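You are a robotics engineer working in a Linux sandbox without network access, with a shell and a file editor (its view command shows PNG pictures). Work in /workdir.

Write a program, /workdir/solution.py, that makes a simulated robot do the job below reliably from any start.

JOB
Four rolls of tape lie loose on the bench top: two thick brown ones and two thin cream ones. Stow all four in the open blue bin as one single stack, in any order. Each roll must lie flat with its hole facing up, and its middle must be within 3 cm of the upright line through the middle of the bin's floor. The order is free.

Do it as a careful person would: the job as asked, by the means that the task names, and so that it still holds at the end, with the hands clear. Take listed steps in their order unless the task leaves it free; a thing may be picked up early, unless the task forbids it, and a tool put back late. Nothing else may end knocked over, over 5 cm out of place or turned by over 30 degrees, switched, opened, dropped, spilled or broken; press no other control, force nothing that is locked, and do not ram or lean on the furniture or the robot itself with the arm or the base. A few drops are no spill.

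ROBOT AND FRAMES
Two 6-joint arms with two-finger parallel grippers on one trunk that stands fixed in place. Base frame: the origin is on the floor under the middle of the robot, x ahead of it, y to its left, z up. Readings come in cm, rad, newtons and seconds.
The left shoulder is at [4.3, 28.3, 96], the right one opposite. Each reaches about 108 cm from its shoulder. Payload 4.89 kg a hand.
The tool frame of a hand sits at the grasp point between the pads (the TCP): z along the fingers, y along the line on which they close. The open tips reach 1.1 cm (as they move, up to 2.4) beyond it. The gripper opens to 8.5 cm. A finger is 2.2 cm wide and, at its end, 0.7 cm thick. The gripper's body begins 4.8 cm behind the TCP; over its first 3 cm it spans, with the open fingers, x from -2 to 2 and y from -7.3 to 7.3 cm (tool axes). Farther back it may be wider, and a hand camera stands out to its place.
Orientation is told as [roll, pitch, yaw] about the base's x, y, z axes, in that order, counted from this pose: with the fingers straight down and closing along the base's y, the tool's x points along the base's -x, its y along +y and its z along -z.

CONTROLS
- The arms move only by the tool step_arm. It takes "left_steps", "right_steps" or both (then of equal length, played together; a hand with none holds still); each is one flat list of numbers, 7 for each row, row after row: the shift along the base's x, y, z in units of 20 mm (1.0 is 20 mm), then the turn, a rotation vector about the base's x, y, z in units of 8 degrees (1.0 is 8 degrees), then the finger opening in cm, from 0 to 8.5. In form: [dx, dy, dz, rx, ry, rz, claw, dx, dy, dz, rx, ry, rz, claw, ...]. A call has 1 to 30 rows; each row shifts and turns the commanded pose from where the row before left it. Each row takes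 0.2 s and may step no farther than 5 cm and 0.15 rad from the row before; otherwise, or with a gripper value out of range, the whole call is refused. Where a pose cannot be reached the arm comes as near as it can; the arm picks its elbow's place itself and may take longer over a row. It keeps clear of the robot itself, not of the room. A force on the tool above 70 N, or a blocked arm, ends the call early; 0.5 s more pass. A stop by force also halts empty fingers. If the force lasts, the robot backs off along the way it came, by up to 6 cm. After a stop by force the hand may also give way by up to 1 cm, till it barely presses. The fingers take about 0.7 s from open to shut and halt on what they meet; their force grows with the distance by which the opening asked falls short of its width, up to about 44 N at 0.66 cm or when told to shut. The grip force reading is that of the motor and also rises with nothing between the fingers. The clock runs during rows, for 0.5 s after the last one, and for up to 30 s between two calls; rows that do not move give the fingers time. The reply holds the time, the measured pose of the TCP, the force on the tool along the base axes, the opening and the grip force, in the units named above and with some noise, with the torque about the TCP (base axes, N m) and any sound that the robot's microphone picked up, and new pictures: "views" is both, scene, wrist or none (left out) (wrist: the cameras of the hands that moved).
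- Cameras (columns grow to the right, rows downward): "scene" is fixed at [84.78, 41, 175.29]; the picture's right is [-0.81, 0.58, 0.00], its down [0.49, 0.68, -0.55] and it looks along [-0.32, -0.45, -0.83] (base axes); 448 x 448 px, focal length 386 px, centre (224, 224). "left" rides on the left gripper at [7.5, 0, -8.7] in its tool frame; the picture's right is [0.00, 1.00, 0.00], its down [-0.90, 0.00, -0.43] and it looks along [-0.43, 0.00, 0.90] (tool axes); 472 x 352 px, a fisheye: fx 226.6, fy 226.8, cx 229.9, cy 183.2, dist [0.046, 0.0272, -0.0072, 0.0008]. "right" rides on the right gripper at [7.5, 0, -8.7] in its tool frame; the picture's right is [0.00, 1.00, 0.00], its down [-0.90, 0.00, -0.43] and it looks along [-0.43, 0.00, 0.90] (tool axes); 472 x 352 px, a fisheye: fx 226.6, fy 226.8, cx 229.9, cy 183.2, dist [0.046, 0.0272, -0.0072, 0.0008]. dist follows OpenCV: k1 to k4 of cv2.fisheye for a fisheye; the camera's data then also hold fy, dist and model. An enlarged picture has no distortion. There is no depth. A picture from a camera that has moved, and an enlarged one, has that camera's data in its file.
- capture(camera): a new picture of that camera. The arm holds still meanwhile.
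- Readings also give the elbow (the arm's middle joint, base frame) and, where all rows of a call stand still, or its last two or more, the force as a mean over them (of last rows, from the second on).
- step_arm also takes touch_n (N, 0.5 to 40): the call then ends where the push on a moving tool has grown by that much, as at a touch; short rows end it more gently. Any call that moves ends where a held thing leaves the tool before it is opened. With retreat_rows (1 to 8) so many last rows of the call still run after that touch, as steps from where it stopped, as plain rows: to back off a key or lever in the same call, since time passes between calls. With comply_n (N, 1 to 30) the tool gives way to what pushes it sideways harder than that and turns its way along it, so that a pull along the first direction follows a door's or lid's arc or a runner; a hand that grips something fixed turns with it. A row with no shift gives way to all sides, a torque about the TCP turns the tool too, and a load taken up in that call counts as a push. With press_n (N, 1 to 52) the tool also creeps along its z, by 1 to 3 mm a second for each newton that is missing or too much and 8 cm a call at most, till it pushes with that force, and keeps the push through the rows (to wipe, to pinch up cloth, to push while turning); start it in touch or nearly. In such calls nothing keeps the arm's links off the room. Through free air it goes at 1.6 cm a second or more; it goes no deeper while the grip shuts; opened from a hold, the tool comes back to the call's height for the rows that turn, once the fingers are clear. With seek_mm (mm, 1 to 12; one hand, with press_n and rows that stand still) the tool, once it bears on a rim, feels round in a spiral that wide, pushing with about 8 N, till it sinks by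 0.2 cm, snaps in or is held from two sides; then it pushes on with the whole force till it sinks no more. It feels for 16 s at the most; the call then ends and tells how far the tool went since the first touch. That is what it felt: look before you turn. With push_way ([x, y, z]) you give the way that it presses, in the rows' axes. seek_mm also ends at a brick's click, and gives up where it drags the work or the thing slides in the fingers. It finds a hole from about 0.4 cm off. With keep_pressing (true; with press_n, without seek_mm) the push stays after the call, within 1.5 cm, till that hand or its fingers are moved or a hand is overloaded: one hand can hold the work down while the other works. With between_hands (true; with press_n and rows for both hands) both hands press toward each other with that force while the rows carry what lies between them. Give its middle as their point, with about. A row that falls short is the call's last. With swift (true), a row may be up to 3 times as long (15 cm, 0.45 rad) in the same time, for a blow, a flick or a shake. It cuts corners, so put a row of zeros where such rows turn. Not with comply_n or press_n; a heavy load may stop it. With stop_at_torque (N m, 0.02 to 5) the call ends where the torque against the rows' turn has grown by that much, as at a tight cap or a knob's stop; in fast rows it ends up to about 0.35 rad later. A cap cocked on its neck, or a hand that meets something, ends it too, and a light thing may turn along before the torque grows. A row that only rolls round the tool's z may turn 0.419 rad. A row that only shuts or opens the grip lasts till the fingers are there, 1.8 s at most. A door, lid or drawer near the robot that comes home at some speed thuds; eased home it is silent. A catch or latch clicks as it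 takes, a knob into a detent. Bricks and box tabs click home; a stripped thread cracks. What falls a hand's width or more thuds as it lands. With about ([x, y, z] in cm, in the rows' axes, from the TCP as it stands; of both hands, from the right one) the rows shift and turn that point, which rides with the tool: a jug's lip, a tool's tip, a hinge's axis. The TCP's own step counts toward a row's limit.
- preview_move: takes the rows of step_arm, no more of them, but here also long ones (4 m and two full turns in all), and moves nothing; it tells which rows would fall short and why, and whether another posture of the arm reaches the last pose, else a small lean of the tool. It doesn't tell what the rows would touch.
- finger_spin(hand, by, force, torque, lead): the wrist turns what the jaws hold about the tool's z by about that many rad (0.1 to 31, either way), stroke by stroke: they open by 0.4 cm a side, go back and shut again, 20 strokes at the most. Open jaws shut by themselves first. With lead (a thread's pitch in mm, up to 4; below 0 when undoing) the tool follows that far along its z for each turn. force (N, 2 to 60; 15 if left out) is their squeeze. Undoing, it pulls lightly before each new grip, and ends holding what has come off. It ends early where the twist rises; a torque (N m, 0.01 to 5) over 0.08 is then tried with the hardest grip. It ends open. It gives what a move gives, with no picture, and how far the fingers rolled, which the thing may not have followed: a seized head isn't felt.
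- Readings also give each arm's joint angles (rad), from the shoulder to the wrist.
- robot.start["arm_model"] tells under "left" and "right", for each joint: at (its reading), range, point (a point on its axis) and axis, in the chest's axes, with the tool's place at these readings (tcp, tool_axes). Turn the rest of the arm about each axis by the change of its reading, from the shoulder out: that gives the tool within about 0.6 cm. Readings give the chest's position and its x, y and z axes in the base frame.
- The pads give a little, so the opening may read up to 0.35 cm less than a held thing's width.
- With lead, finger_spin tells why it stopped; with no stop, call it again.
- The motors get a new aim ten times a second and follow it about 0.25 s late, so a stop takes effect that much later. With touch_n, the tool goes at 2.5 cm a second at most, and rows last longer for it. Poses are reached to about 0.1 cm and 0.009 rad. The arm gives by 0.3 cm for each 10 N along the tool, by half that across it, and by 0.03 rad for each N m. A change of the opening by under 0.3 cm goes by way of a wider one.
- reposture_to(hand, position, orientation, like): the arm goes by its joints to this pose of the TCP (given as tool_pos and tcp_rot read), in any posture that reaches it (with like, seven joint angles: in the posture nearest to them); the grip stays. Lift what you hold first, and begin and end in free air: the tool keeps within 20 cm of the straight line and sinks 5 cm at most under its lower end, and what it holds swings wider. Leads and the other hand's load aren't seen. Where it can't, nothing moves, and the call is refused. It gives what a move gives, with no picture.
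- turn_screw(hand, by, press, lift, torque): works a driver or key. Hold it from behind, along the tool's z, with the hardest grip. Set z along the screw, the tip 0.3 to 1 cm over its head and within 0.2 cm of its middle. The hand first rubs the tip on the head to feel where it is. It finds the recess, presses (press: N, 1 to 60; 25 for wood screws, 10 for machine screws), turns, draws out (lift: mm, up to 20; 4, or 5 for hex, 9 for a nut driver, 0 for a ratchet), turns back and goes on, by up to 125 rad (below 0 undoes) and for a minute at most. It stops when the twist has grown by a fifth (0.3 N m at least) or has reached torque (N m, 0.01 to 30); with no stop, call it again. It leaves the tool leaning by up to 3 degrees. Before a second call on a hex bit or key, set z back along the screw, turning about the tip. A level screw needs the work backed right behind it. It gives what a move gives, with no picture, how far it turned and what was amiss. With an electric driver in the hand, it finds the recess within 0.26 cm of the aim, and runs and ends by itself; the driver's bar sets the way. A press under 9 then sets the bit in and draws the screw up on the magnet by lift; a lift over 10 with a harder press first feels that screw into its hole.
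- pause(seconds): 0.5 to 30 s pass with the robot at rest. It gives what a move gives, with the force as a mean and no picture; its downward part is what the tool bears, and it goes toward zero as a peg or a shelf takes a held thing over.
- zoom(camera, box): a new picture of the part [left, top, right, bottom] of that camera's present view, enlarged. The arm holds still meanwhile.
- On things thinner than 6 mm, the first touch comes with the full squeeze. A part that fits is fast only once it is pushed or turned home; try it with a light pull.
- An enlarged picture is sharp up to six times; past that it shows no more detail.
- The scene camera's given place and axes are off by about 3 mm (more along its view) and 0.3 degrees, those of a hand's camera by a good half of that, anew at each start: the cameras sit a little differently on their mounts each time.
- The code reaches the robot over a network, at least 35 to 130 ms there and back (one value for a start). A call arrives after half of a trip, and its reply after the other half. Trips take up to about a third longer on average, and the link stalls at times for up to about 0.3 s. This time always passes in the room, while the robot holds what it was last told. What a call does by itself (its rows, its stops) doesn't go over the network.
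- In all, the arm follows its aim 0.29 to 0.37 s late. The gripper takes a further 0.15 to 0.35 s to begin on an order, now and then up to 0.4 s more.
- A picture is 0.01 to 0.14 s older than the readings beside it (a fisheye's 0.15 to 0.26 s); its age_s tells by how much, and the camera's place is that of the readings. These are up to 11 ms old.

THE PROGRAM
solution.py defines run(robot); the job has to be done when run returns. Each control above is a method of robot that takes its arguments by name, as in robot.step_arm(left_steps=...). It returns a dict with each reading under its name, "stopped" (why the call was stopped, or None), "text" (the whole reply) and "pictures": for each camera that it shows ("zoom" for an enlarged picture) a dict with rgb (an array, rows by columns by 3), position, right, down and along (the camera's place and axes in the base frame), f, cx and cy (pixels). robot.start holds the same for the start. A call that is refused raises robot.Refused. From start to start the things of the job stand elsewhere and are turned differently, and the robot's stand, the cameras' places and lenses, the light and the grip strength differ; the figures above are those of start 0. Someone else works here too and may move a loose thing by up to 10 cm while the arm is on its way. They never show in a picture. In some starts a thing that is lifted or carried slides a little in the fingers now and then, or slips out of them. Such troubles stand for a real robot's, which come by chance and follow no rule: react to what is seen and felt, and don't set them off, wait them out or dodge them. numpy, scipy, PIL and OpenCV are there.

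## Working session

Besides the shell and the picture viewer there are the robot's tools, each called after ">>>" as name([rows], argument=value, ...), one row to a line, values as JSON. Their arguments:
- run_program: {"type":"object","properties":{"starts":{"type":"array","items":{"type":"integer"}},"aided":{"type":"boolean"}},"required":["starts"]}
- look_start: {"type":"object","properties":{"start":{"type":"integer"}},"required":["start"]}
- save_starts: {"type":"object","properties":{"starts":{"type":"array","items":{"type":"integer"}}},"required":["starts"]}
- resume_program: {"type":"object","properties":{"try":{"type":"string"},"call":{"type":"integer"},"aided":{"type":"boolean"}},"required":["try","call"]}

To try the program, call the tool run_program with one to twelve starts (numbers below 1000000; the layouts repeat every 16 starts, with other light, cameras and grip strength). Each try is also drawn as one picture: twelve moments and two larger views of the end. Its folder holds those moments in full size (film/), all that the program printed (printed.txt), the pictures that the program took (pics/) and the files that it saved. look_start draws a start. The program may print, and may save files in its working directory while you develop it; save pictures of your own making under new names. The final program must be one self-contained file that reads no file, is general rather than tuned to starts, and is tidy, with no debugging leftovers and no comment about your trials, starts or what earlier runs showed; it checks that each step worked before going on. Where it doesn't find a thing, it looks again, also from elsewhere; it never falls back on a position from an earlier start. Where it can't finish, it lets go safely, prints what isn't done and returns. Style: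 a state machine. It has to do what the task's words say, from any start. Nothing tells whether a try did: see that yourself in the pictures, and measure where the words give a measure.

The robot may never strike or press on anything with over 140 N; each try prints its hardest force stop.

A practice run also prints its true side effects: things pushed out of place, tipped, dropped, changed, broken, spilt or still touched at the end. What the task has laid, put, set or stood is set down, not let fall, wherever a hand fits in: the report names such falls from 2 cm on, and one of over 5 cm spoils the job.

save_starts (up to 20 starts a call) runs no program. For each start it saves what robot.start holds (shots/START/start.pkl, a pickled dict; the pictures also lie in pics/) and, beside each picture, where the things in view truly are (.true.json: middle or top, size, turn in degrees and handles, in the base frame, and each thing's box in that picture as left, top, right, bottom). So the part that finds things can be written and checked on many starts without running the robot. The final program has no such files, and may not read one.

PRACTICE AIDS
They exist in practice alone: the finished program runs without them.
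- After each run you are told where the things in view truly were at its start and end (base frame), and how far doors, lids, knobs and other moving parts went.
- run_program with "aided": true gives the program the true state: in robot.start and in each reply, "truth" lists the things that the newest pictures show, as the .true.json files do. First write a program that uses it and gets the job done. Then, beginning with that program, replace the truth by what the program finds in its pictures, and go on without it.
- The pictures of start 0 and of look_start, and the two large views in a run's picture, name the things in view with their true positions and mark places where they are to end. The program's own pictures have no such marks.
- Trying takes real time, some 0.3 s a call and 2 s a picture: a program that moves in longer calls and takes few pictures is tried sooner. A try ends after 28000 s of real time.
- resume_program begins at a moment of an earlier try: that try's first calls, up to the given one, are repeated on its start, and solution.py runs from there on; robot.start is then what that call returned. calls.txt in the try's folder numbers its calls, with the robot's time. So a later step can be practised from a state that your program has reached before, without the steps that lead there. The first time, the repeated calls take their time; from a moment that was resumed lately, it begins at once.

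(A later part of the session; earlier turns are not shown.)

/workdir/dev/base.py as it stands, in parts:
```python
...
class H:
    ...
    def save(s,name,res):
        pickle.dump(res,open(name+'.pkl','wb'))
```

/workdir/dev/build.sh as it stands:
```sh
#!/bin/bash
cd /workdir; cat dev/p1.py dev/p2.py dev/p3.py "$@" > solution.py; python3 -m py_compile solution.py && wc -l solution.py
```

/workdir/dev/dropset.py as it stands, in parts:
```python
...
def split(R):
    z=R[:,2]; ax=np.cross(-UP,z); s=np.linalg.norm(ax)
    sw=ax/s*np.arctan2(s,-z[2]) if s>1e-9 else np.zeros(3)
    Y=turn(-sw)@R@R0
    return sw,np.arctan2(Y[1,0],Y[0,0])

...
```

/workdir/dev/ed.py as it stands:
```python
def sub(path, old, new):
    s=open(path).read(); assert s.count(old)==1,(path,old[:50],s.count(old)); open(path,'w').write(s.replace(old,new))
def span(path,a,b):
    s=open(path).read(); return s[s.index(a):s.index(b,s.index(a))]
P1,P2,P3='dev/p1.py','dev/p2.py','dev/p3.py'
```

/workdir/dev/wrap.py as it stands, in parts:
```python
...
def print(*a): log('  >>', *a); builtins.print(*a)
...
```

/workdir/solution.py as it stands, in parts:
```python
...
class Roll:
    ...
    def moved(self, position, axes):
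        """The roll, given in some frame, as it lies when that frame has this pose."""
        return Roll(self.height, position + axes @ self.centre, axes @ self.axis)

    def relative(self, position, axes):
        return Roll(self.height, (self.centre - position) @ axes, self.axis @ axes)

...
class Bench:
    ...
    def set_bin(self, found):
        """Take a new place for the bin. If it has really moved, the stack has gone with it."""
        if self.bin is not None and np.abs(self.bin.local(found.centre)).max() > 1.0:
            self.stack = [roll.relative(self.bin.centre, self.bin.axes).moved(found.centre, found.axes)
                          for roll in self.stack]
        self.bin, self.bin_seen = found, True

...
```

```bash
cd /workdir && sed -n 140,172p solution.py; sed -n '/def set_bin/,/def missing/p' solution.py; sed -n 1300,1533p solution.py
```

```text
class Bin:
    """The bin. Its centre is the middle of its underside, and its own x runs toward the low front."""
    radius = 19.0       # of a ball about its centre that holds it

    def __init__(self, x, y, heading):
        self.pose = np.array([x, y, heading])
        self.centre = np.array([x, y, BENCH_Z])
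        self.axes = yawed(heading)
        end, side = BIN_LENGTH / 2, BIN_WIDTH / 2
        parts = [([-end, -side, 0], [end, side, BIN_FLOOR]),
                 ([-end, -side, 0], [0.7 - end, side, BIN_HEIGHT]),
                 ([-end, -side, BIN_HEIGHT - 2.2], [1.4 - end, side, BIN_HEIGHT - 0.6]),
                 ([end - 0.7, -side, 0], [end, side, BIN_FRONT])]
        for sign in (1, -1):
            parts += [([-end, sign * (side - 0.6), 0], [end, sign * side, BIN_HEIGHT]),
                      ([end - 0.7, sign * (side - 1.2), 0], [end, sign * side, BIN_HEIGHT])]
        self.solid = Boxes([Boxes.between(*part) for part in parts]).placed(self.centre, self.axes)

    def local(self, points):
        return (points - self.centre) @ self.axes

    def covers(self, point, margin=0.0):
        """Whether a point lies over the bin's footprint."""
        x, y, _ = np.abs(self.local(point))
        return x < BIN_LENGTH / 2 + margin and y < BIN_WIDTH / 2 + margin

    def distance(self, points):
        return self.solid.distance(points)

    def depth(self, origin, rays):
        return self.solid.depth(origin, rays)


    def set_bin(self, found):
        """Take a new place for the bin. If it has really moved, the stack has gone with it."""
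        if self.bin is not None and np.abs(self.bin.local(found.centre)).max() > 1.0:
            self.stack = [roll.relative(self.bin.centre, self.bin.axes).moved(found.centre, found.axes)
                          for roll in self.stack]
        self.bin, self.bin_seen = found, True

    def in_bin(self, roll):
        return self.bin.covers(roll.centre, 1.5)

    def buried(self, roll):
        """Whether another loose roll lies on this one."""
        return any(other.centre[2] > roll.centre[2] + 0.5
                   and np.linalg.norm((other.centre - roll.centre)[:2]) < 2 * R_OUT - 1.5 for other in self.loose)

    def next_rolls(self):
        """The rolls to choose from: those astray in the bin, else brown ones, which the hand can set deepest."""
        free = [roll for roll in self.loose if not self.buried(roll)]
        return ([roll for roll in free if self.in_bin(roll)] or [roll for roll in free if roll.height == THICK]
                or free)

    def fits_on_stack(self, roll):
        offsets = [np.linalg.norm((roll.centre - point)[:2])
                   for point in [self.bin.centre] + [below.centre for below in self.stack[-1:]]]
        return roll.tilt < FLAT and abs(roll.bottom - self.stack_level()) < 0.3 and max(offsets) < 2.2

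    def adopt(self):
        """Count as stacked what was set down and lies where it belongs. What merely fell there stays loose."""
        for roll in sorted(self.loose, key=lambda roll: roll.centre[2]):
            if len(self.stack) < self.placed and self.fits_on_stack(roll):
                self.loose.remove(roll)
                self.stack.append(roll)

    def map_room(self, views):
        """For each cell of the bench, the distance to unknown things on it, and to anything but bare wood."""
        bare, seen_at_all = 0, False
        for view in views:
            view.expect(self.things())
            pixels, seen = view.sight(self.cells)
            bare, seen_at_all = np.maximum(bare, seen * sample(view.bare, pixels)), seen_at_all | seen
        self.to_clutter, self.room = distance_to(seen_at_all & (bare < 0.4)), distance_to(bare < 0.4)

    def read_map(self, cells, points):
        index = np.clip(np.rint(points[..., :2] - BENCH_AREA[0]).astype(int), 0, np.array(cells.shape) - 1)
        return cells[index[..., 0], index[..., 1]]

    def hazard(self, arm, shape, position, axes, things):
        """The cost of having the hand, with this shape, and its arm in some poses."""
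        points = place_points(shape, position, axes)
        cost, links = arm.posture(position, axes)
        gap = np.minimum(gap_to(things, points), gap_to(things, links) - 5.0)
        gap[(points[..., 2].min(1) < BENCH_Z + 0.15) | (links[..., 2].min(1) < BENCH_Z + 7)] = 0
        over_clutter = (points[..., 2] < BENCH_Z + 7) & (self.read_map(self.to_clutter, points) < 2)
        return cost + crowding(gap) + 4 * over_clutter.mean(1)

    def plan_pick(self, hand, roll, grip, limit):
        """The best way for one hand to take a roll with a given grip, or None."""
        arm, others = self.arms[hand], self.things(roll)
        for slack, extra in ((2.4, 0.0), (1.3, 1.5)):
            opening = grip.width + slack
            shape = hand_points(opening)
            clock, lean = combinations(np.radians(np.arange(0, 360, 15)), np.radians([0, 10, -10]))
            axes = roll.axes @ yawed(clock) @ grip.held.frame.T
            tip = finger_reach(grip.width) - grip.depth / 2
            pinch = roll.centre + axes @ (tip * UP - grip.held.centre)
            axes = turn(axes[:, :, 0] * lean[:, None]) @ axes
            position = pinch - tip * axes[:, :, 2]
            back = position - axes[:, :, 2] * (grip.depth + 2.2)
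            slope = np.arccos(np.clip(-axes[:, 2, 2], -1, 1))
            carried = np.vstack([shape, grip.held.outline()])
            high, high_axes, costs = arm.raised(position, axes, carried, grip.held.centre, self.clear_level(roll))
            costs += np.where(slope < np.radians(56), 1.5 * slope + 15 * np.abs(lean) + extra, np.inf)
            costs[np.isinf(arm.posture(position, axes)[0])] = np.inf
            failures = sum(np.linalg.norm(position - failed, axis=1) < 2.5 for failed in self.failed_grasps)
            costs += np.where(failures < 3, 3 * failures, np.inf)

            def fits(i):
                stops = [place_points(shape, p[i], axes[i]) for p in (position, back, (back + high) / 2)]
                clear = np.all([gap_to([roll], stop) > 0.1 for stop in stops], 0)
                # The fingers must not shut on the bin's wall along with the roll.
                clear &= gap_to([self.bin], place_points(hand_points(grip.width), position[i], axes[i])) > 0.1
                return np.where(clear & (gap_to(others, stops[2]) > LEAST_GAP), 0, np.inf)

            checks = [lambda i, p=p: self.hazard(arm, shape, p[i], axes[i], others) for p in (position, back)]
            i, cost = cheapest(costs, checks + [fits], limit)
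            if i is not None:
                return Pick(hand, roll, grip, opening, (position[i], axes[i]), (back[i], axes[i]),
                            (high[i], high_axes[i]), cost)
        return None

    def follow(self, pick, roll):
        """The same pick for a roll that lies a little elsewhere, or None if it doesn't suit there."""
        change = swing(pick.roll.axis, roll.axis * np.copysign(1, roll.axis @ pick.roll.axis))
        if np.linalg.norm(roll.centre - pick.roll.centre) > 1.2 or np.linalg.norm(change) > np.radians(8):
            return None
        pose, near = [(roll.centre + turn(change) @ (position - pick.roll.centre), turn(change) @ axes)
                      for position, axes in (pick.pose, pick.near)]
        cost = self.hazard(self.arms[pick.hand], hand_points(pick.opening), pose[0][None], pose[1][None],
                           self.things(roll))
        return replace(pick, roll=roll, pose=pose, near=near) if np.isfinite(cost[0]) else None

    def plan_put(self, pick, held, start, spots, spot_costs, most_tilt, things, limit=np.inf):
        """The best way from a start pose to set a held roll down with its underside at one of some spots, or None."""
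        arm, shape = self.arms[pick.hand], hand_points(pick.grip.width + RELEASE)
        spot, yaw, lean, ease, face = combinations(np.arange(len(spots)), np.radians(np.arange(0, 360, 10)),
                                                   np.radians([0, 4, 8]), np.radians([0, 26, 34]), [1, -1])
        axes = yawed(yaw) @ turn(swing(np.outer(face, DOWNWARD @ held.axis), UP)) @ DOWNWARD
        axes = arm.outward(spots[spot], lean) @ turn(unit(swing(axes[:, :, 2], -UP)) * ease[:, None]) @ axes
        tilt = np.arccos(np.minimum(np.abs((axes @ held.axis)[:, 2]), 1))
        keep = (tilt < most_tilt) & (axes[:, 2, 2] < -0.4)
        spot, axes, tilt = spot[keep], axes[keep], tilt[keep]
        centre = spots[spot] + np.outer(R_OUT * np.sin(tilt) + held.height / 2 * np.cos(tilt), UP)
        position = centre - axes @ held.centre
        swivel = Rotation.from_matrix(axes @ start[1].T).magnitude()
        costs = spot_costs[spot] + 20 * tilt + 0.2 * swivel + 0.01 * np.linalg.norm(position - start[0], axis=1)
        costs[np.isinf(arm.posture(position, axes)[0])] = np.inf
        carried, level = np.vstack([shape, held.outline()]), self.clear_level()

        def way_down(i):
            high, high_axes, cost = arm.raised(position[i], axes[i], carried, held.centre, level)
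            for part in (0.08, 0.25, 0.5):
                stop = between((position[i], axes[i]), (high, high_axes), part)
                cost[gap_to(things, place_points(carried, *stop)) < LEAST_GAP] = np.inf
            return cost

        i, cost = cheapest(costs, [lambda i: self.hazard(arm, shape, position[i], axes[i], things), way_down], limit)
        if i is None:
            return None
        high, high_axes, _ = arm.raised(position[[i]], axes[[i]], carried, held.centre, level)
        return Put((position[i], axes[i]), (high[0], high_axes[0]), held.moved(position[i], axes[i]), cost)

    def plan_stacking(self, pick, held, start, limit=np.inf):
        """How to put a held roll on the stack. It may sit a little off the middle to make room for the hand."""
        below = self.bin.local(self.stack[-1].centre) if self.stack else np.zeros(3)
        along = np.clip(below[0] + np.array([0, 0.6, -0.6] if self.stack else [0, 0.8, -0.8, 1.5, -1.5]), -1.5, 1.5)
        spots = self.bin.centre + np.outer(along, self.bin.axes[:, 0]) + 0.5 * below[1] * self.bin.axes[:, 1]
        spots[:, 2] = self.stack_level()
        costs = 0.5 * np.abs(along) + (0.3 * np.abs(along - below[0]) if self.stack else 0)
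        things = self.things(pick.roll, *self.stack)
        return self.plan_put(pick, held, start, spots, costs, np.radians(9), things, limit)

    def plan_setting_aside(self, pick, held, start):
        """How to lay a held roll on free bench, where the arm that is nearer the bin can take it."""
        spots = self.cells[::3, ::3].reshape(-1, 3)
        nearer = min(self.arms.values(), key=lambda arm: np.linalg.norm(arm.base - self.bin.centre))
        free = np.minimum(self.read_map(self.room, spots), gap_to(self.things(), spots[:, None] + UP) - 1.5)
        costs = 0.02 * np.linalg.norm(spots - start[0], axis=1) + 0.5 * np.maximum(14 - free, 0)
        for arm in (nearer, self.arms[pick.hand]):
            costs += 0.3 * np.maximum(np.linalg.norm(spots - arm.base, axis=1) - 76, 0)
        costs += 0.3 * np.maximum(BENCH_FRONT + 15 - spots[:, 0], 0)
        costs[free < R_OUT + 1.5] = np.inf
        best = np.argsort(costs)[:12]
        return self.plan_put(pick, held, start, spots[best], costs[best], np.radians(40), self.things())

    def plan_for(self, roll):
        """The best way to take a roll, or None. One that may have upset others in the bin isn't stacked at once."""
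        best, detour = None, 12.0
        to_stack = not self.in_bin(roll) or not any(map(self.in_bin, self.things(roll)[1:]))
        for grip in grips_for(roll.height):
            for hand in HANDS:
                limit = (np.inf if best is None else best.cost) - grip.cost - (0 if to_stack else detour)
                pick = self.plan_pick(hand, roll, grip, limit) if limit > 0 else None
                if pick is None:
                    continue
                put = None
                if to_stack and grip.width == PINCH_WIDTH:
                    put = self.plan_stacking(pick, grip.held, pick.high, min(limit - pick.cost, detour))
                pick.direct = put is not None
                pick.cost += grip.cost + (put.cost if pick.direct else detour + 3 * (grip.width != PINCH_WIDTH))
                if best is None or pick.cost < best.cost:
                    best = pick
        return best

    def plan_nudge(self, roll):
        """How to drag a roll toward free room by a fingertip on its top, or None."""
        way = unit((self.bin.centre - roll.centre) * [1, 1, 0]) * (1 if self.bin.covers(roll.centre) else -1)
        points = R_WALL * circle(72) + roll.height / 2 * UP
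        if roll.tilt > np.radians(45):
            level_axis = unit(roll.axis * [1, 1, 0])
            way, points = level_axis * np.copysign(1, level_axis @ way), R_OUT * circle(72)
        points = roll.centre + points @ roll.axes.T
        touch = points[np.argmax(points[:, 2] + 0.02 * points @ way)]
        yaw, lean, part = combinations(np.radians(np.arange(0, 360, 15)), np.radians([0, 10, 20]), [1.0, 0.7, 0.4])
        shape, shifts, nudges = hand_points(0), np.outer(part, NUDGE * way), []
        for hand, arm in self.arms.items():
            axes = arm.outward(touch, lean) @ yawed(yaw) @ DOWNWARD
            position = touch - finger_reach(0) * axes[:, :, 2]
            high, high_axes, costs = arm.raised(position, axes, shape, np.zeros(3), self.clear_level())
            costs += 3 * lean + 10 * (1 - part) + np.max([self.hazard(arm, shape, stop, axes, [self.bin]) for stop
                                                          in (position + 2 * UP, position, position + shifts)], 0)
            i = costs.argmin()
            nudges.append(Nudge(hand, (position[i], axes[i]), (high[i], high_axes[i]), shifts[i], costs[i]))
        best = min(nudges, key=lambda nudge: nudge.cost)
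        return best if np.isfinite(best.cost) else None


def between(start, end, part):
    """The poses part of the way from some poses to others."""
    whole = Rotation.from_matrix(end[1] @ np.swapaxes(start[1], -1, -2)).as_rotvec()
    return start[0] + part * (end[0] - start[0]), turn(part * whole) @ start[1]


# ---------------------------------------------------------------- doing

WIDE = 8.5
PARK = np.array([48.0, 42.0, 126.0])        # for the left hand; the right one's is opposite
LOOKOUTS = [(68, 12), (68, -12), (72, 45), (72, -52), (100, 12), (100, -12), (100, 42), (100, -45)]
MOST_PICKS, MOST_NUDGES, MOST_STEPS = 30, 8, 400


class Hands:
    """Moves the hands, takes pictures and keeps the newest readings."""

    def __init__(self, robot, arms):
        self.robot, self.arms, self.reading = robot, arms, robot.start
        self.opening = dict.fromkeys(HANDS, WIDE)
        self.wood = {}

    def pose(self, hand):
        turned = Rotation.from_euler("xyz", self.reading[hand + "_tcp_rot"]).as_matrix()
        return np.array(self.reading[hand + "_tool_pos"], float), turned @ DOWNWARD
< truncated lines 255-606 >
        self.to_stack = put is not None
        self.put = put or self.bench.plan_setting_aside(self.pick, self.held, self.pose)

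    def check_bin(self, views):
        """Follow the bin if the views show that it isn't where it was."""
        bench = self.bench
        rolls = bench.things()[1:] + [self.held.moved(*self.pose)]
        fitter = BinFitter(views, rolls)
        if fitter.quality(fitter.refine(bench.bin.pose, 0.4, 5.0)[0]) < 0.3:
            fitter = BinFitter(self.hands.look(self.hand, scene=True), rolls)
            found = fitter.find(bench.bin.centre[:2] - 20, bench.bin.centre[:2] + 20)
            if fitter.quality(found) > max(0.3, fitter.quality(bench.bin) + 0.1):
                print("The bin has been moved.")
                bench.set_bin(found)

    def carry(self):
        self.plan_put()
        for _ in range(3):
            if self.put is None:
                break
            self.bring(self.put.high, 3.0)
            views = self.hands.look(self.hand)
            if not self.holding():
                return self.lose()
            self.check_held(views)
            if self.to_stack:
                self.check_bin(views)
            self.plan_put()
            if self.put is not None and np.linalg.norm(self.put.high[0] - self.pose[0]) < 2.5:
                break
        if self.put is not None:
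            return State.PLACE
        self.bring(self.pick.high, 3.0)
        return self.put_back()

    def place(self):
        put, hands = self.put, self.hands
        if self.pose[0][2] > put.high[0][2] - 2.5:
            self.bring(put.high, 2.0)
        if self.holding() and self.bring(above(put.pose, 1.5), 0.5, touch_n=5):
            hands.touch_down(self.hand, 3.0)
        touched = bool(hands.reading["stopped"])
        if self.holding():
            self.check_held()
        if not self.holding():
            return self.lose()
        roll = self.held.moved(*self.pose)
        astray = np.linalg.norm((roll.centre - put.roll.centre)[:2]) > 1.6
        self.tries += 1
        if touched and (self.tries > 2 or abs(roll.bottom - put.roll.bottom) < 1.0 and not astray):
            return State.RELEASE
        if self.tries > 2:
            return State.RECOVER
        print(f"The {roll.name} didn't come to rest where it should; lifting it again.")
        self.bring(put.high, 0.5, touch_n=12)
        self.to_stack = self.to_stack and self.tries < 2
        return State.CARRY if self.holding() else self.lose()

    def let_go(self):
        """Open, and draw the fingers off the roll."""
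        position, axes = self.pose
        way = UP if self.pick.grip.width == PINCH_WIDTH else -axes[:, 2]
        self.hands.grip(self.hand, self.hands.width(self.hand) + RELEASE)
        self.held = None
        self.hands.move(self.hand, (position + way * (self.pick.grip.depth + 1.5), axes), 1.0)

    def release(self):
        roll = self.held.moved(*self.pose)
        self.let_go()
        if not self.to_stack:
            return State.RECOVER
        self.hands.move(self.hand, self.put.high, 2.5)
        self.bench.loose.append(roll)
        self.bench.placed += 1
        found = self.relocate(roll)
        self.bench.adopt()
        return State.CHOOSE if found in self.bench.stack else State.SURVEY

    def recover(self):
        if self.held is not None:
            self.hands.creep(self.hand, above(self.pose, BENCH_Z - 1 - self.held.moved(*self.pose).bottom))
            self.let_go()
        position, axes = self.pose
        if position[2] < self.bench.clear_level() + 3:
            if self.hands.opening[self.hand] == 0 and self.hands.width(self.hand) > 0.3:
                self.hands.grip(self.hand, self.hands.width(self.hand) + RELEASE)
            high, high_axes, _ = self.bench.arms[self.hand].raised(
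                position[None], axes[None], hand_points(WIDE), np.zeros(3), self.bench.clear_level())
            self.hands.move(self.hand, (high[0], high_axes[0]), 1.0)
        return State.SURVEY

    def finish(self):
        try:
            self.recover()
            for hand in HANDS:
                self.hands.park(hand)
        except self.robot.Refused as refusal:
            print(f"The hands could not be parked: {refusal}")
        left = 4 - len(self.bench.stack)
        if left == 0:
            print("Done: the four rolls are stacked in the bin.")
        elif not self.bench.bin_seen:
            print("Not done: the bin wasn't found.")
        else:
            print(f"Not done: {left} of the rolls not stacked, {len(self.bench.missing())} of them not found.")


def run(robot):
    Job(robot).run()
        bench.failed_grasps.clear()
        return State.RECOVER

    # Taking a roll.

    def approach(self):
        self.hand, self.tries, self.surveyed = self.pick.hand, 0, False
        self.hands.make_way_for(self.hand)
        self.hands.opening[self.hand] = self.pick.opening
        self.hands.move(self.hand, self.pick.high)
        if self.hands.creep(self.hand, self.pick.near):
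            return State.AIM
        self.bench.failed_grasps.append(self.pick.pose[0])
        return State.RECOVER

    def relocate(self, roll, if_hidden=None):
        """Look for a loose roll around its last known place, and note where it is now. None if it has gone."""
        fitter = RollFitter(roll.height, self.hands.look(self.hand), self.bench.things(roll))
        if fitter.hides(roll) and fitter.allows(roll):
            return if_hidden
        found = fitter.locate(roll.centre[:2] - 13, roll.centre[:2] + 13, roll)
        if found is not None:
            self.bench.loose[self.bench.loose.index(roll)] = found
        return found

    def aim(self):
        """Correct the pick by a close look, until a look finds the roll where the hand is aiming."""
        expected = self.pick.roll
        roll = self.relocate(expected, if_hidden=expected)
        pick = None if roll is None else self.bench.follow(self.pick, roll)
        self.tries += 1
        if pick is None or self.tries > 4:
            print(f"The {expected.name} isn't where it was; looking again.")
            return self.withdraw(roll or expected)
        self.pick = pick
        if not self.hands.creep(self.hand, pick.near):
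            return self.withdraw(roll)
        return State.GRASP if np.linalg.norm(roll.centre - expected.centre) < 0.45 else State.AIM

    def withdraw(self, roll):
        """Give up a pick, and look for its roll from higher up."""
        self.bench.failed_grasps.append(self.pick.pose[0])
        if self.hands.opening[self.hand] == 0:
            self.hands.grip(self.hand, self.pick.opening)
        self.hands.creep(self.hand, self.pick.near)
        self.hands.move(self.hand, self.pick.high)
        seen = self.relocate(roll) is not None
        return State.CHOOSE if seen and not self.bench.in_bin(roll) else State.SURVEY

    def holding(self):
        width = self.pick.grip.width
        return width - 0.6 < self.hands.width(self.hand) < width + 1.0

    def grasp(self):
        pick = self.pick
        around = self.hands.creep(self.hand, pick.pose)
        if not around and self.hands.distance(self.hand, pick.pose) < 0.5:
            position, axes = self.pose
            around = self.hands.move(self.hand, (position - 0.4 * axes[:, 2], axes))
        if around:
            self.hands.grip(self.hand, 0)
            self.held = pick.roll.relative(*self.pose)
            if self.holding() and self.check_held():
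                self.bench.loose.remove(pick.roll)
                self.bench.placed = len(self.bench.stack)
                return State.LIFT
        print(f"The fingers didn't get the {pick.roll.name}; trying again.")
        self.held = None
        return self.withdraw(pick.roll)

    def check_held(self, views=None):
        """See how the roll sits in the fingers, where it may have slid. False if it doesn't show as it should."""
        views, pose = views or self.hands.look(self.hand), self.pose
        pinch = pose[0] + (finger_reach(self.pick.grip.width) - 0.5) * pose[1][:, 2]
        fitter = RollFitter(self.held.height, views, self.bench.things(self.pick.roll), pinch)
        guess = self.held.moved(*pose)
        roll = fitter.track(guess, guess.shifted(-UP))[0]
        held = roll.relative(*pose)
        if fitter.hides(guess) or not fitter.believes(roll) or abs(held.centre[1] - self.held.centre[1]) > 1.0:
            return fitter.allows(guess)
        if np.linalg.norm(held.centre - self.held.centre) > 0.5 or abs(held.axis @ self.held.axis) < np.cos(0.06):
            self.held = held
        return True

    def grip_depth(self):
        """How far the fingertips still reach over the held roll."""
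        offset = self.held.centre - finger_reach(self.pick.grip.width) * UP
        along = offset @ self.held.axis
        if self.pick.grip.width != PINCH_WIDTH:
            return R_OUT - np.linalg.norm(offset - along * self.held.axis)
        return self.held.height / 2 - along * np.sign(self.held.axis[2])

    def lose(self):
        print(f"The {self.held.name} slipped out of the fingers; looking for it.")
        self.held = None
        return State.RECOVER

    def bring(self, pose, pace, **options):
        """Move the held roll on a straight line."""
        return self.hands.move(self.hand, pose, pace, self.held.centre, **options)

    def lift(self):
        pick = self.pick
        free = self.bring(pick.high, 0.5, touch_n=12) if self.bench.in_bin(pick.roll) else self.bring(pick.high, 2.5)
        if self.holding():
            self.check_held()
        if not self.holding():
            return self.lose()
        self.to_stack, self.tries = pick.direct, 0
        if free and self.grip_depth() > 0.6:
            return State.CARRY
        print(f"The {pick.roll.name} isn't safely held; putting it back.")
        return self.put_back()

    def put_back(self):
        pick = self.pick
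        self.bench.failed_grasps.append(pick.pose[0])
        self.put, self.to_stack, self.tries = Put(pick.pose, pick.high, pick.roll), False, 2
        return State.PLACE

    # Setting it down.

    def plan_put(self):
        """Plan the put from the present pose: on the stack if that was meant and still works, else aside."""
        put = self.bench.plan_stacking(self.pick, self.held, self.pose) if self.to_stack else None
        self.to_stack = put is not None
        self.put = put or self.bench.plan_setting_aside(self.pick, self.held, self.pose)

    def check_bin(self, views):
        """Follow the bin if the views show that it isn't where it was."""
        bench = self.bench
        rolls = bench.things()[1:] + [self.held.moved(*self.pose)]
        fitter = BinFitter(views, rolls)
        if fitter.quality(fitter.refine(bench.bin.pose, 0.4, 5.0)[0]) < 0.3:
            fitter = BinFitter(self.hands.look(self.hand, scene=True), rolls)
            found = fitter.find(bench.bin.centre[:2] - 20, bench.bin.centre[:2] + 20)
            if fitter.quality(found) > max(0.3, fitter.quality(bench.bin) + 0.1):
                print("The bin has been moved.")
                bench.set_bin(found)

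    def carry(self):
        self.plan_put()
        for _ in range(3):
            if self.put is None:
                break
            self.bring(self.put.high, 3.0)
            views = self.hands.look(self.hand)
            if not self.holding():
                return self.lose()
            self.check_held(views)
            if self.to_stack:
                self.check_bin(views)
            self.plan_put()
            if self.put is not None and np.linalg.norm(self.put.high[0] - self.pose[0]) < 2.5:
                break
        if self.put is not None:
            return State.PLACE
        self.bring(self.pick.high, 3.0)
        return self.put_back()

    def place(self):
        put, hands = self.put, self.hands
        if self.pose[0][2] > put.high[0][2] - 2.5:
            self.bring(put.high, 2.0)
        if self.holding() and self.bring(above(put.pose, 1.5), 0.5, touch_n=5):
            hands.touch_down(self.hand, 3.0)
        touched = bool(hands.reading["stopped"])
        if self.holding():
            self.check_held()
        if not self.holding():
            return self.lose()
        roll = self.held.moved(*self.pose)
        astray = np.linalg.norm((roll.centre - put.roll.centre)[:2]) > 1.6
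        self.tries += 1
        if touched and (self.tries > 2 or abs(roll.bottom - put.roll.bottom) < 1.0 and not astray):
            return State.RELEASE
        if self.tries > 2:
            return State.RECOVER
        print(f"The {roll.name} didn't come to rest where it should; lifting it again.")
        self.bring(put.high, 0.5, touch_n=12)
        self.to_stack = self.to_stack and self.tries < 2
        return State.CARRY if self.holding() else self.lose()

    def let_go(self):
        """Open, and draw the fingers off the roll."""
        position, axes = self.pose
        way = UP if self.pick.grip.width == PINCH_WIDTH else -axes[:, 2]
        self.hands.grip(self.hand, self.hands.width(self.hand) + RELEASE)
        self.held = None
        self.hands.move(self.hand, (position + way * (self.pick.grip.depth + 1.5), axes), 1.0)

    def release(self):
        roll = self.held.moved(*self.pose)
        self.let_go()
        if not self.to_stack:
            return State.RECOVER
        self.hands.move(self.hand, self.put.high, 2.5)
        self.bench.loose.append(roll)
        self.bench.placed += 1
        found = self.relocate(roll)
        self.bench.adopt()
        return State.CHOOSE if found in self.bench.stack else State.SURVEY

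    def recover(self):
        if self.held is not None:
            self.hands.creep(self.hand, above(self.pose, BENCH_Z - 1 - self.held.moved(*self.pose).bottom))
            self.let_go()
        position, axes = self.pose
        if position[2] < self.bench.clear_level() + 3:
            if self.hands.opening[self.hand] == 0 and self.hands.width(self.hand) > 0.3:
                self.hands.grip(self.hand, self.hands.width(self.hand) + RELEASE)
            high, high_axes, _ = self.bench.arms[self.hand].raised(
                position[None], axes[None], hand_points(WIDE), np.zeros(3), self.bench.clear_level())
            self.hands.move(self.hand, (high[0], high_axes[0]), 1.0)
        return State.SURVEY

    def finish(self):
        try:
            self.recover()
            for hand in HANDS:
                self.hands.park(hand)
        except self.robot.Refused as refusal:
            print(f"The hands could not be parked: {refusal}")
        left = 4 - len(self.bench.stack)
        if left == 0:
            print("Done: the four rolls are stacked in the bin.")
        elif not self.bench.bin_seen:
            print("Not done: the bin wasn't found.")
        else:
            print(f"Not done: {left} of the rolls not stacked, {len(self.bench.missing())} of them not found.")


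def run(robot):
    Job(robot).run()
```

```bash
cd /workdir && python3 - <<'EOF'
import sys; sys.path.insert(0,'dev')
from ed import *
sub(P3, '''                print("The bin has been moved.")
                bench.set_bin(found)''', '''                bench.set_bin(found)''')
sub(P2, '''> 1.0:
            self.stack = [roll.relative(self.bin.centre''', '''> 1.0:
            print("The bin isn't where it was.")
            self.stack = [roll.relative(self.bin.centre''')
EOF
dev/build.sh; diff dev/final_v1.py solution.py; cp solution.py dev/final_v2.py; python3 -c "import ast;ast.parse(open('solution.py').read())"; grep -n "open(\|pickle\|truth\|^import\|^from" solution.py; rm -rf __pycache__
```

```text
1533 solution.py
854a855
>             print("The bin isn't where it was.")
1437d1437
<                 print("The bin has been moved.")
6:from dataclasses import dataclass, replace
7:from enum import Enum, auto
8:from functools import lru_cache
10:import cv2
11:import numpy as np
12:from scipy.spatial.transform import Rotation
```

>>> run_program(starts=[124,125,126,127,128,129,130,131,132,133,134,135])

```text
start 124: the program ran to its end; ended at 316 s after 123 calls; force stops 0; side effects: none; picture: runs/015_start124/film.png
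truly, at the start (base frame, cm): packing tape roll middle [61.4, 18.0, 92.4], turned -144.0 degrees; blue bin top [86.6, -0.2, 90.4], turned -93.0 degrees; packing tape roll middle [61.0, -33.5, 92.4], turned 75.0 degrees; clear tape roll middle [76.6, -17.0, 91.0], turned 155.0 degrees; clear tape roll middle [92.5, 32.9, 91.0], turned 135.0 degrees; marker pen middle [67.8, -50.0, 90.9], turned -20.0 degrees; parts bin middle [86.6, -0.2, 96.2], turned -93.0 degrees; right dispatch bench drawer middle [74.6, -22.9, 77.8], slid to 0.0 (shut 0.0, open 41.5)
truly, at the end (base frame, cm): packing tape roll middle [86.5, -0.2, 92.8], turned 113.0 degrees; packing tape roll middle [86.5, -0.3, 97.6], turned 157.0 degrees; clear tape roll middle [86.6, -0.2, 101.0], turned -162.0 degrees; clear tape roll middle [86.5, -0.5, 102.9], turned 98.0 degrees; kitchen scale tare button middle [66.2, 49.5, 91.9], slid to -0.0 (shut 0.0, open 0.2); marker pen middle [67.8, -50.0, 90.9], turned -20.0 degrees
truly, parts that move: right dispatch bench drawer slides from 0 (shut) to 415 (open) mm: 0 at the start, 0 to 0 on the way, 0 at the end; kitchen scale tare button slides from 0 (shut) to 2 (open) mm: -0 at the start, -0 to -0 on the way, -0 at the end; stapler arm turns from 0 (shut) to 9 (open) degrees: -0 at the start, -0 to -0 on the way, -0 at the end
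The cream roll slipped out of the fingers; looking for it.
Done: the four rolls are stacked in the bin.

start 125: the program ran to its end; ended at 284 s after 109 calls; force stops 0; side effects: none; picture: runs/015_start125/film.png
truly, at the start (base frame, cm): packing tape roll middle [69.0, 22.0, 92.4], turned 148.0 degrees; packing tape roll middle [69.7, -22.6, 92.4], turned -55.0 degrees; clear tape roll middle [98.8, -37.4, 91.0], turned 106.0 degrees; clear tape roll middle [94.2, 16.1, 91.0], turned -108.0 degrees; kitchen scale tare button middle [66.2, 39.5, 91.9], slid to -0.0 (shut 0.0, open 0.2); parts bin middle [75.0, -2.6, 96.2], turned -97.0 degrees; kitchen scale middle [74.8, 45.0, 90.9], turned -90.0 degrees
truly, at the end (base frame, cm): packing tape roll middle [75.1, -2.4, 92.8], turned 31.0 degrees; packing tape roll middle [75.0, -2.2, 97.6], turned 7.0 degrees; clear tape roll middle [74.9, -2.2, 102.9], turned 130.0 degrees; clear tape roll middle [75.2, -2.3, 101.0], turned -171.0 degrees; kitchen scale tare button middle [66.2, 39.5, 91.9], slid to -0.0 (shut 0.0, open 0.2); kitchen scale middle [74.8, 45.0, 90.9], turned -90.0 degrees; marker pen middle [67.8, -60.0, 90.9], turned -20.0 degrees
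truly, parts that move: kitchen scale tare button slides from 0 (shut) to 2 (open) mm: -0 at the start, -0 to -0 on the way, -0 at the end; stapler arm turns from 0 (shut) to 9 (open) degrees: -0 at the start, -0 to -0 on the way, -0 at the end
The brown roll isn't where it was; looking again.
Done: the four rolls are stacked in the bin.

start 126: the program ran to its end; ended at 265 s after 106 calls; force stops 0; side effects: none; picture: runs/015_start126/film.png
truly, at the start (base frame, cm): packing tape roll middle [71.8, 12.7, 92.4], turned 154.0 degrees; blue bin top [76.6, -5.2, 90.4], turned -78.0 degrees; packing tape roll middle [77.3, -24.8, 92.4], turned 105.0 degrees; clear tape roll middle [81.7, -41.0, 91.0], turned 133.0 degrees; clear tape roll middle [91.3, 19.2, 91.0], turned 5.0 degrees; marker pen middle [72.8, -55.0, 90.9], turned -20.0 degrees; parts bin middle [76.6, -5.2, 96.2], turned -78.0 degrees; right dispatch bench drawer middle [79.6, -27.9, 77.8], slid to 0.0 (shut 0.0, open 41.5)
truly, at the end (base frame, cm): packing tape roll middle [76.7, -4.9, 97.6], turned 115.0 degrees; packing tape roll middle [76.7, -5.0, 92.8], turned 6.0 degrees; clear tape roll middle [76.9, -5.2, 101.0], turned 107.0 degrees; clear tape roll middle [76.8, -5.1, 102.9], turned -27.0 degrees; kitchen scale tare button middle [71.2, 44.5, 91.9], slid to -0.0 (shut 0.0, open 0.2); marker pen middle [72.8, -55.0, 90.9], turned -20.0 degrees
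truly, parts that move: right dispatch bench drawer slides from 0 (shut) to 415 (open) mm: 0 at the start, 0 to 0 on the way, 0 at the end; kitchen scale tare button slides from 0 (shut) to 2 (open) mm: -0 at the start, -0 to -0 on the way, -0 at the end; stapler arm turns from 0 (shut) to 9 (open) degrees: -0 at the start, -0 to -0 on the way, -0 at the end
The cream roll isn't where it was; looking again.
Done: the four rolls are stacked in the bin.

start 127: the program ran to its end; ended at 249 s after 100 calls; force stops 0; side effects: none; picture: runs/015_start127/film.png
truly, at the start (base frame, cm): packing tape roll middle [68.4, 4.7, 92.4], turned -86.0 degrees; blue bin top [77.5, -14.0, 90.4], turned -115.0 degrees; packing tape roll middle [60.5, -34.3, 92.4], turned 65.0 degrees; clear tape roll middle [79.3, -35.3, 91.0], turned 104.0 degrees; clear tape roll middle [90.5, 19.1, 91.0], turned 4.0 degrees; parts bin middle [77.5, -14.0, 96.2], turned -115.0 degrees; marker pen middle [67.8, -60.0, 90.9], turned -20.0 degrees
truly, at the end (base frame, cm): packing tape roll middle [77.0, -14.0, 92.8], turned -77.0 degrees; packing tape roll middle [76.8, -14.1, 97.6], turned 102.0 degrees; clear tape roll middle [76.6, -14.1, 101.0], turned 117.0 degrees; clear tape roll middle [76.9, -14.2, 102.9], turned 22.0 degrees; kitchen scale tare button middle [66.2, 39.5, 91.9], slid to -0.0 (shut 0.0, open 0.2); kitchen scale middle [74.8, 45.0, 90.9], turned -90.0 degrees; marker pen middle [67.8, -60.0, 90.9], turned -20.0 degrees
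truly, parts that move: kitchen scale tare button slides from 0 (shut) to 2 (open) mm: -0 at the start, -0 to -0 on the way, -0 at the end; stapler arm turns from 0 (shut) to 9 (open) degrees: -0 at the start, -0 to -0 on the way, -0 at the end
Done: the four rolls are stacked in the bin.

start 128: the program ran to its end; ended at 256 s after 102 calls; force stops 0; side effects: none; picture: runs/015_start128/film.png
truly, at the start (base frame, cm): packing tape roll middle [59.4, 22.8, 92.4], turned -97.0 degrees; blue bin top [71.3, -4.1, 90.4], turned 128.0 degrees; packing tape roll middle [60.4, -31.9, 92.4], turned 73.0 degrees; clear tape roll middle [78.5, -30.4, 91.0], turned -95.0 degrees; clear tape roll middle [73.1, 21.7, 91.0], turned 6.0 degrees; parts bin middle [71.3, -4.1, 96.2], turned 128.0 degrees; marker pen middle [67.8, -55.0, 90.9], turned -20.0 degrees
truly, at the end (base frame, cm): packing tape roll middle [71.4, -3.9, 92.8], turned -126.0 degrees; packing tape roll middle [71.4, -4.0, 97.6], turned 41.0 degrees; clear tape roll middle [71.8, -4.1, 102.9], turned -105.0 degrees; clear tape roll middle [71.7, -4.2, 101.0], turned -13.0 degrees; kitchen scale tare button middle [66.2, 44.5, 91.9], slid to -0.0 (shut 0.0, open 0.2); marker pen middle [67.8, -55.0, 90.9], turned -20.0 degrees; kitchen scale middle [74.8, 50.0, 90.9], turned -90.0 degrees
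truly, parts that move: kitchen scale tare button slides from 0 (shut) to 2 (open) mm: -0 at the start, -0 to -0 on the way, -0 at the end; stapler arm turns from 0 (shut) to 9 (open) degrees: -0 at the start, -0 to -0 on the way, -0 at the end
Done: the four rolls are stacked in the bin.

start 129: the program ran to its end; ended at 269 s after 106 calls; force stops 0; side effects: none; picture: runs/015_start129/film.png
truly, at the start (base frame, cm): packing tape roll middle [66.6, 37.5, 92.4], turned 19.0 degrees; blue bin top [76.3, -5.2, 90.4], turned -72.0 degrees; packing tape roll middle [60.6, -29.0, 92.4], turned 11.0 degrees; clear tape roll middle [98.0, -36.0, 91.0], turned -64.0 degrees; clear tape roll middle [90.9, 30.0, 91.0], turned -38.0 degrees; kitchen scale tare button middle [66.2, 49.5, 91.9], slid to -0.0 (shut 0.0, open 0.2); parts bin middle [76.3, -5.2, 96.2], turned -72.0 degrees
truly, at the end (base frame, cm): packing tape roll middle [76.5, -5.4, 97.6], turned -51.0 degrees; packing tape roll middle [76.3, -5.8, 92.8], turned 136.0 degrees; clear tape roll middle [76.4, -5.6, 101.0], turned -75.0 degrees; clear tape roll middle [76.2, -5.5, 102.9], turned -32.0 degrees; kitchen scale tare button middle [66.2, 49.5, 91.9], slid to -0.0 (shut 0.0, open 0.2); marker pen middle [67.8, -50.0, 90.9], turned -20.0 degrees
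truly, parts that move: kitchen scale tare button slides from 0 (shut) to 2 (open) mm: -0 at the start, -0 to -0 on the way, -0 at the end; stapler arm turns from 0 (shut) to 9 (open) degrees: -0 at the start, -0 to -0 on the way, -0 at the end
The cream roll isn't where it was; looking again.
Done: the four rolls are stacked in the bin.

start 130: the program ran to its end; ended at 382 s after 141 calls; force stops 0; side effects: none; picture: runs/015_start130/film.png
truly, at the start (base frame, cm): packing tape roll middle [66.5, 33.1, 92.4], turned 174.0 degrees; blue bin top [70.1, -4.9, 90.4], turned 162.0 degrees; packing tape roll middle [75.5, -35.3, 92.4], turned -84.0 degrees; clear tape roll middle [102.9, -27.8, 91.0], turned -144.0 degrees; clear tape roll middle [66.5, 16.2, 91.0], turned 15.0 degrees; marker pen middle [67.8, -50.0, 90.9], turned -20.0 degrees; parts bin middle [70.1, -4.9, 96.2], turned 162.0 degrees; kitchen scale tare button middle [66.2, 49.5, 91.9], slid to -0.0 (shut 0.0, open 0.2)
truly, at the end (base frame, cm): packing tape roll middle [70.1, -5.0, 97.6], turned 172.0 degrees; packing tape roll middle [70.0, -5.0, 92.8], turned -75.0 degrees; clear tape roll middle [69.7, -5.5, 102.9], turned -118.0 degrees; clear tape roll middle [70.0, -5.3, 101.0], turned 8.0 degrees; kitchen scale tare button middle [66.2, 49.5, 91.9], slid to -0.0 (shut 0.0, open 0.2); marker pen middle [67.8, -50.0, 90.9], turned -20.0 degrees
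truly, parts that move: kitchen scale tare button slides from 0 (shut) to 2 (open) mm: -0 at the start, -0 to -0 on the way, -0 at the end; stapler arm turns from 0 (shut) to 9 (open) degrees: -0 at the start, -0 to -0 on the way, -0 at the end
The brown roll slipped out of the fingers; looking for it.
The cream roll slipped out of the fingers; looking for it.
Done: the four rolls are stacked in the bin.

start 131: the program ran to its end; ended at 239 s after 98 calls; force stops 0; side effects: none; picture: runs/015_start131/film.png
truly, at the start (base frame, cm): packing tape roll middle [74.9, 33.3, 92.4], turned 90.0 degrees; packing tape roll middle [73.4, -11.8, 92.4], turned -115.0 degrees; clear tape roll middle [71.6, -37.1, 91.0], turned 82.0 degrees; clear tape roll middle [83.1, 20.4, 91.0], turned -83.0 degrees; kitchen scale tare button middle [66.2, 49.5, 91.9], slid to -0.0 (shut 0.0, open 0.2); marker pen middle [67.8, -50.0, 90.9], turned -20.0 degrees
truly, at the end (base frame, cm): packing tape roll middle [85.4, 5.9, 97.6], turned 20.0 degrees; packing tape roll middle [85.7, 5.7, 92.8], turned 164.0 degrees; clear tape roll middle [85.5, 5.9, 102.9], turned 134.0 degrees; clear tape roll middle [85.5, 5.5, 101.0], turned -34.0 degrees; kitchen scale tare button middle [66.2, 49.5, 91.9], slid to -0.0 (shut 0.0, open 0.2); marker pen middle [67.8, -50.0, 90.9], turned -20.0 degrees
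truly, parts that move: kitchen scale tare button slides from 0 (shut) to 2 (open) mm: -0 at the start, -0 to -0 on the way, -0 at the end; stapler arm turns from 0 (shut) to 9 (open) degrees: -0 at the start, -0 to -0 on the way, -0 at the end
Done: the four rolls are stacked in the bin.

start 132: the program ran to its end; ended at 326 s after 129 calls; force stops 0; side effects: none; picture: runs/015_start132/film.png
truly, at the start (base frame, cm): packing tape roll middle [60.1, 25.1, 92.4], turned -66.0 degrees; blue bin top [66.7, -2.6, 90.4], turned -123.0 degrees; packing tape roll middle [64.9, -26.9, 92.4], turned 119.0 degrees; clear tape roll middle [97.2, -26.7, 91.0], turned -171.0 degrees; clear tape roll middle [79.7, 28.8, 91.0], turned -69.0 degrees; parts bin middle [66.7, -2.6, 96.2], turned -123.0 degrees; kitchen scale tare button middle [66.2, 44.5, 91.9], slid to -0.0 (shut 0.0, open 0.2); kitchen scale middle [74.8, 50.0, 90.9], turned -90.0 degrees
truly, at the end (base frame, cm): packing tape roll middle [66.6, -2.9, 97.6], turned -35.0 degrees; packing tape roll middle [66.6, -2.9, 92.8], turned -163.0 degrees; clear tape roll middle [66.7, -2.9, 102.9], turned -142.0 degrees; clear tape roll middle [66.6, -2.9, 101.0], turned -52.0 degrees; kitchen scale tare button middle [66.2, 44.5, 91.9], slid to -0.0 (shut 0.0, open 0.2); marker pen middle [67.8, -55.0, 90.9], turned -20.0 degrees; kitchen scale middle [74.8, 50.0, 90.9], turned -90.0 degrees
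truly, parts that move: kitchen scale tare button slides from 0 (shut) to 2 (open) mm: -0 at the start, -0 to -0 on the way, -0 at the end; stapler arm turns from 0 (shut) to 9 (open) degrees: -0 at the start, -0 to -0 on the way, -0 at the end
The brown roll isn't where it was; looking again.
The cream roll slipped out of the fingers; looking for it.
Done: the four rolls are stacked in the bin.

start 133: the program ran to its end; ended at 318 s after 121 calls; force stops 0; side effects: none; picture: runs/015_start133/film.png
truly, at the start (base frame, cm): packing tape roll middle [63.4, 7.0, 92.4], turned -132.0 degrees; blue bin top [86.0, -3.7, 90.4], turned 132.0 degrees; packing tape roll middle [72.9, -37.3, 92.4], turned -37.0 degrees; clear tape roll middle [90.0, -25.8, 91.0], turned -34.0 degrees; clear tape roll middle [99.1, 23.8, 91.0], turned -109.0 degrees; kitchen scale tare button middle [66.2, 44.5, 91.9], slid to -0.0 (shut 0.0, open 0.2); marker pen middle [67.8, -55.0, 90.9], turned -20.0 degrees
truly, at the end (base frame, cm): packing tape roll middle [86.3, -3.6, 92.8], turned -146.0 degrees; packing tape roll middle [86.0, -3.5, 97.6], turned -62.0 degrees; clear tape roll middle [86.1, -3.8, 101.0], turned -46.0 degrees; clear tape roll middle [86.2, -3.7, 102.9], turned -128.0 degrees; kitchen scale tare button middle [66.2, 44.5, 91.9], slid to -0.0 (shut 0.0, open 0.2); marker pen middle [67.8, -55.0, 90.9], turned -20.0 degrees; kitchen scale middle [74.8, 50.0, 90.9], turned -90.0 degrees
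truly, parts that move: kitchen scale tare button slides from 0 (shut) to 2 (open) mm: -0 at the start, -0 to -0 on the way, -0 at the end; stapler arm turns from 0 (shut) to 9 (open) degrees: -0 at the start, -0 to -0 on the way, -0 at the end
The cream roll slipped out of the fingers; looking for it.
Done: the four rolls are stacked in the bin.

start 134: the program ran to its end; ended at 476 s after 177 calls; force stops 0; side effects: none; picture: runs/015_start134/film.png
truly, at the start (base frame, cm): packing tape roll middle [71.4, 31.1, 92.4], turned 33.0 degrees; blue bin top [83.7, -1.6, 90.4], turned 28.0 degrees; packing tape roll middle [78.4, -40.8, 92.4], turned -148.0 degrees; clear tape roll middle [80.5, -22.4, 91.0], turned -175.0 degrees; clear tape roll middle [92.1, 32.0, 91.0], turned -32.0 degrees; kitchen scale tare button middle [66.2, 44.5, 91.9], slid to -0.0 (shut 0.0, open 0.2); kitchen scale middle [74.8, 50.0, 90.9], turned -90.0 degrees
truly, at the end (base frame, cm): packing tape roll middle [84.0, -1.7, 97.6], turned 85.0 degrees; packing tape roll middle [83.9, -1.7, 92.8], turned -89.0 degrees; clear tape roll middle [83.9, -1.7, 101.0], turned 176.0 degrees; clear tape roll middle [84.0, -1.7, 102.9], turned -31.0 degrees; kitchen scale tare button middle [66.2, 44.5, 91.9], slid to -0.0 (shut 0.0, open 0.2); marker pen middle [67.8, -55.0, 90.9], turned -20.0 degrees; kitchen scale middle [74.8, 50.0, 90.9], turned -90.0 degrees
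truly, parts that move: kitchen scale tare button slides from 0 (shut) to 2 (open) mm: -0 at the start, -0 to -0 on the way, -0 at the end; stapler arm turns from 0 (shut) to 9 (open) degrees: -0 at the start, -0 to -0 on the way, -0 at the end
The brown roll slipped out of the fingers; looking for it.
The brown roll slipped out of the fingers; looking for it.
The brown roll slipped out of the fingers; looking for it.
Done: the four rolls are stacked in the bin.

start 135: the program ran to its end; ended at 242 s after 99 calls; force stops 0; side effects: none; picture: runs/015_start135/film.png
truly, at the start (base frame, cm): packing tape roll middle [62.8, 29.2, 92.4], turned -88.0 degrees; blue bin top [76.7, -14.8, 90.4], turned -111.0 degrees; packing tape roll middle [59.5, -41.1, 92.4], turned 9.0 degrees; clear tape roll middle [81.6, -37.3, 91.0], turned 93.0 degrees; clear tape roll middle [64.3, 10.8, 91.0], turned 121.0 degrees; kitchen scale tare button middle [66.2, 39.5, 91.9], slid to -0.0 (shut 0.0, open 0.2); parts bin middle [76.7, -14.8, 96.2], turned -111.0 degrees; marker pen middle [67.8, -60.0, 90.9], turned -20.0 degrees
truly, at the end (base frame, cm): packing tape roll middle [76.5, -14.5, 97.6], turned -35.0 degrees; packing tape roll middle [76.7, -14.5, 92.8], turned 112.0 degrees; clear tape roll middle [76.6, -14.4, 102.9], turned 109.0 degrees; clear tape roll middle [76.6, -14.6, 101.0], turned 126.0 degrees; kitchen scale tare button middle [66.2, 39.5, 91.9], slid to -0.0 (shut 0.0, open 0.2); kitchen scale middle [74.8, 45.0, 90.9], turned -90.0 degrees; marker pen middle [67.8, -60.0, 90.9], turned -20.0 degrees
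truly, parts that move: kitchen scale tare button slides from 0 (shut) to 2 (open) mm: -0 at the start, -0 to -0 on the way, -0 at the end; stapler arm turns from 0 (shut) to 9 (open) degrees: -0 at the start, -0 to -0 on the way, -0 at the end
Done: the four rolls are stacked in the bin.
```

```bash
cd /workdir && python3 - <<'EOF'
import glob, numpy as np
from PIL import Image, ImageDraw
D={124:((86.6,-.2),[(86.5,-.2),(86.5,-.3),(86.6,-.2),(86.5,-.5)]),
125:((75.0,-2.6),[(75.1,-2.4),(75.0,-2.2),(74.9,-2.2),(75.2,-2.3)]),
126:((76.6,-5.2),[(76.7,-4.9),(76.7,-5.0),(76.9,-5.2),(76.8,-5.1)]),
127:((77.5,-14.0),[(77.0,-14.0),(76.8,-14.1),(76.6,-14.1),(76.9,-14.2)]),
128:((71.3,-4.1),[(71.4,-3.9),(71.4,-4.0),(71.8,-4.1),(71.7,-4.2)]),
129:((76.3,-5.2),[(76.5,-5.4),(76.3,-5.8),(76.4,-5.6),(76.2,-5.5)]),
130:((70.1,-4.9),[(70.1,-5.0),(70.0,-5.0),(69.7,-5.5),(70.0,-5.3)]),
131:((85.0,5.7),[(85.4,5.9),(85.7,5.7),(85.5,5.9),(85.5,5.5)]),
132:((66.7,-2.6),[(66.6,-2.9),(66.6,-2.9),(66.7,-2.9),(66.6,-2.9)]),
133:((86.0,-3.7),[(86.3,-3.6),(86.0,-3.5),(86.1,-3.8),(86.2,-3.7)]),
134:((83.7,-1.6),[(84.0,-1.7),(83.9,-1.7),(83.9,-1.7),(84.0,-1.7)]),
135:((76.7,-14.8),[(76.5,-14.5),(76.7,-14.5),(76.6,-14.4),(76.6,-14.6)])}
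print({k: round(float(np.linalg.norm(np.array(r)-b,axis=1).max()),2) for k,(b,r) in D.items()})
W=Image.new('RGB',(4*336,3*336))
for i,k in enumerate(D):
    im=Image.open(f'runs/015_start{k}/film.png').convert('RGB').crop((1020,400,1220,600))
    fs=sorted(glob.glob(f'runs/015_start{k}/film/*'))
    if i==0: print([f.split('/')[-1] for f in fs])
    im=Image.open(sorted(glob.glob(f'runs/015_start{k}/pics/*_scene.png'))[-1]).convert('RGB').resize((336,336),Image.LANCZOS)
    ImageDraw.Draw(im).text((4,4),str(k),fill='red'); W.paste(im,((i%4)*336,(i//4)*336))
W.save('/tmp/ends.png')
EOF
for r in 011 014 015; do echo $r slips $(cat runs/${r}_start*/printed.txt | grep -c slipped) in $(grep -l slipped runs/${r}_start*/printed.txt | wc -l); done; cmp solution.py runs/015_start135/solution.py && echo same; head -30 solution.py
```

```text
{124: 0.32, 125: 0.41, 126: 0.32, 127: 0.91, 128: 0.5, 129: 0.6, 130: 0.72, 131: 0.7, 132: 0.32, 133: 0.32, 134: 0.32, 135: 0.41}
['00_0s.png', '01_19s.png', '02_58s.png', '03_76s.png', '04_101s.png', '05_121s.png', '06_145s.png', '07_174s.png', '08_206s.png', '09_236s.png', '10_279s.png', '11_316s.png']
011 slips 13 in 7
014 slips 5 in 4
015 slips 8 in 5
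same
"""Stow four rolls of tape in the blue bin as one stack.

The file has four parts: the shapes of things, seeing, planning, and the state
machine that does the job. Lengths are in cm, angles in rad, forces in N.
"""
from dataclasses import dataclass, replace
from enum import Enum, auto
from functools import lru_cache

import cv2
import numpy as np
from scipy.spatial.transform import Rotation

# ---------------------------------------------------------------- shapes

BENCH_Z, BENCH_FRONT = 90.0, 58.0                       # its top, and about where its near edge is
BENCH_AREA = np.array([[45.0, -80.0], [125.0, 80.0]])   # where to search, x and y
R_OUT, R_IN = 5.2, 3.8
R_WALL = (R_OUT + R_IN) / 2
THICK, THIN = 4.8, 1.9                                  # heights of brown and cream rolls
BIN_LENGTH, BIN_WIDTH, BIN_HEIGHT = 23.5, 15.0, 12.5
BIN_FRONT, BIN_FLOOR = 6.5, 0.4                         # heights of the low front and the floor
FLAT = np.radians(5)                                    # the most tilt that counts as lying flat
CAMERA_PLACE = np.array([7.5, 0.0, -8.7])               # hand camera, tool frame

UP = np.array([0.0, 0.0, 1.0])
DOWNWARD = np.diag([-1.0, 1.0, -1.0])                   # tool axes at roll, pitch, yaw = 0
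RNG = np.random.default_rng(0)
```

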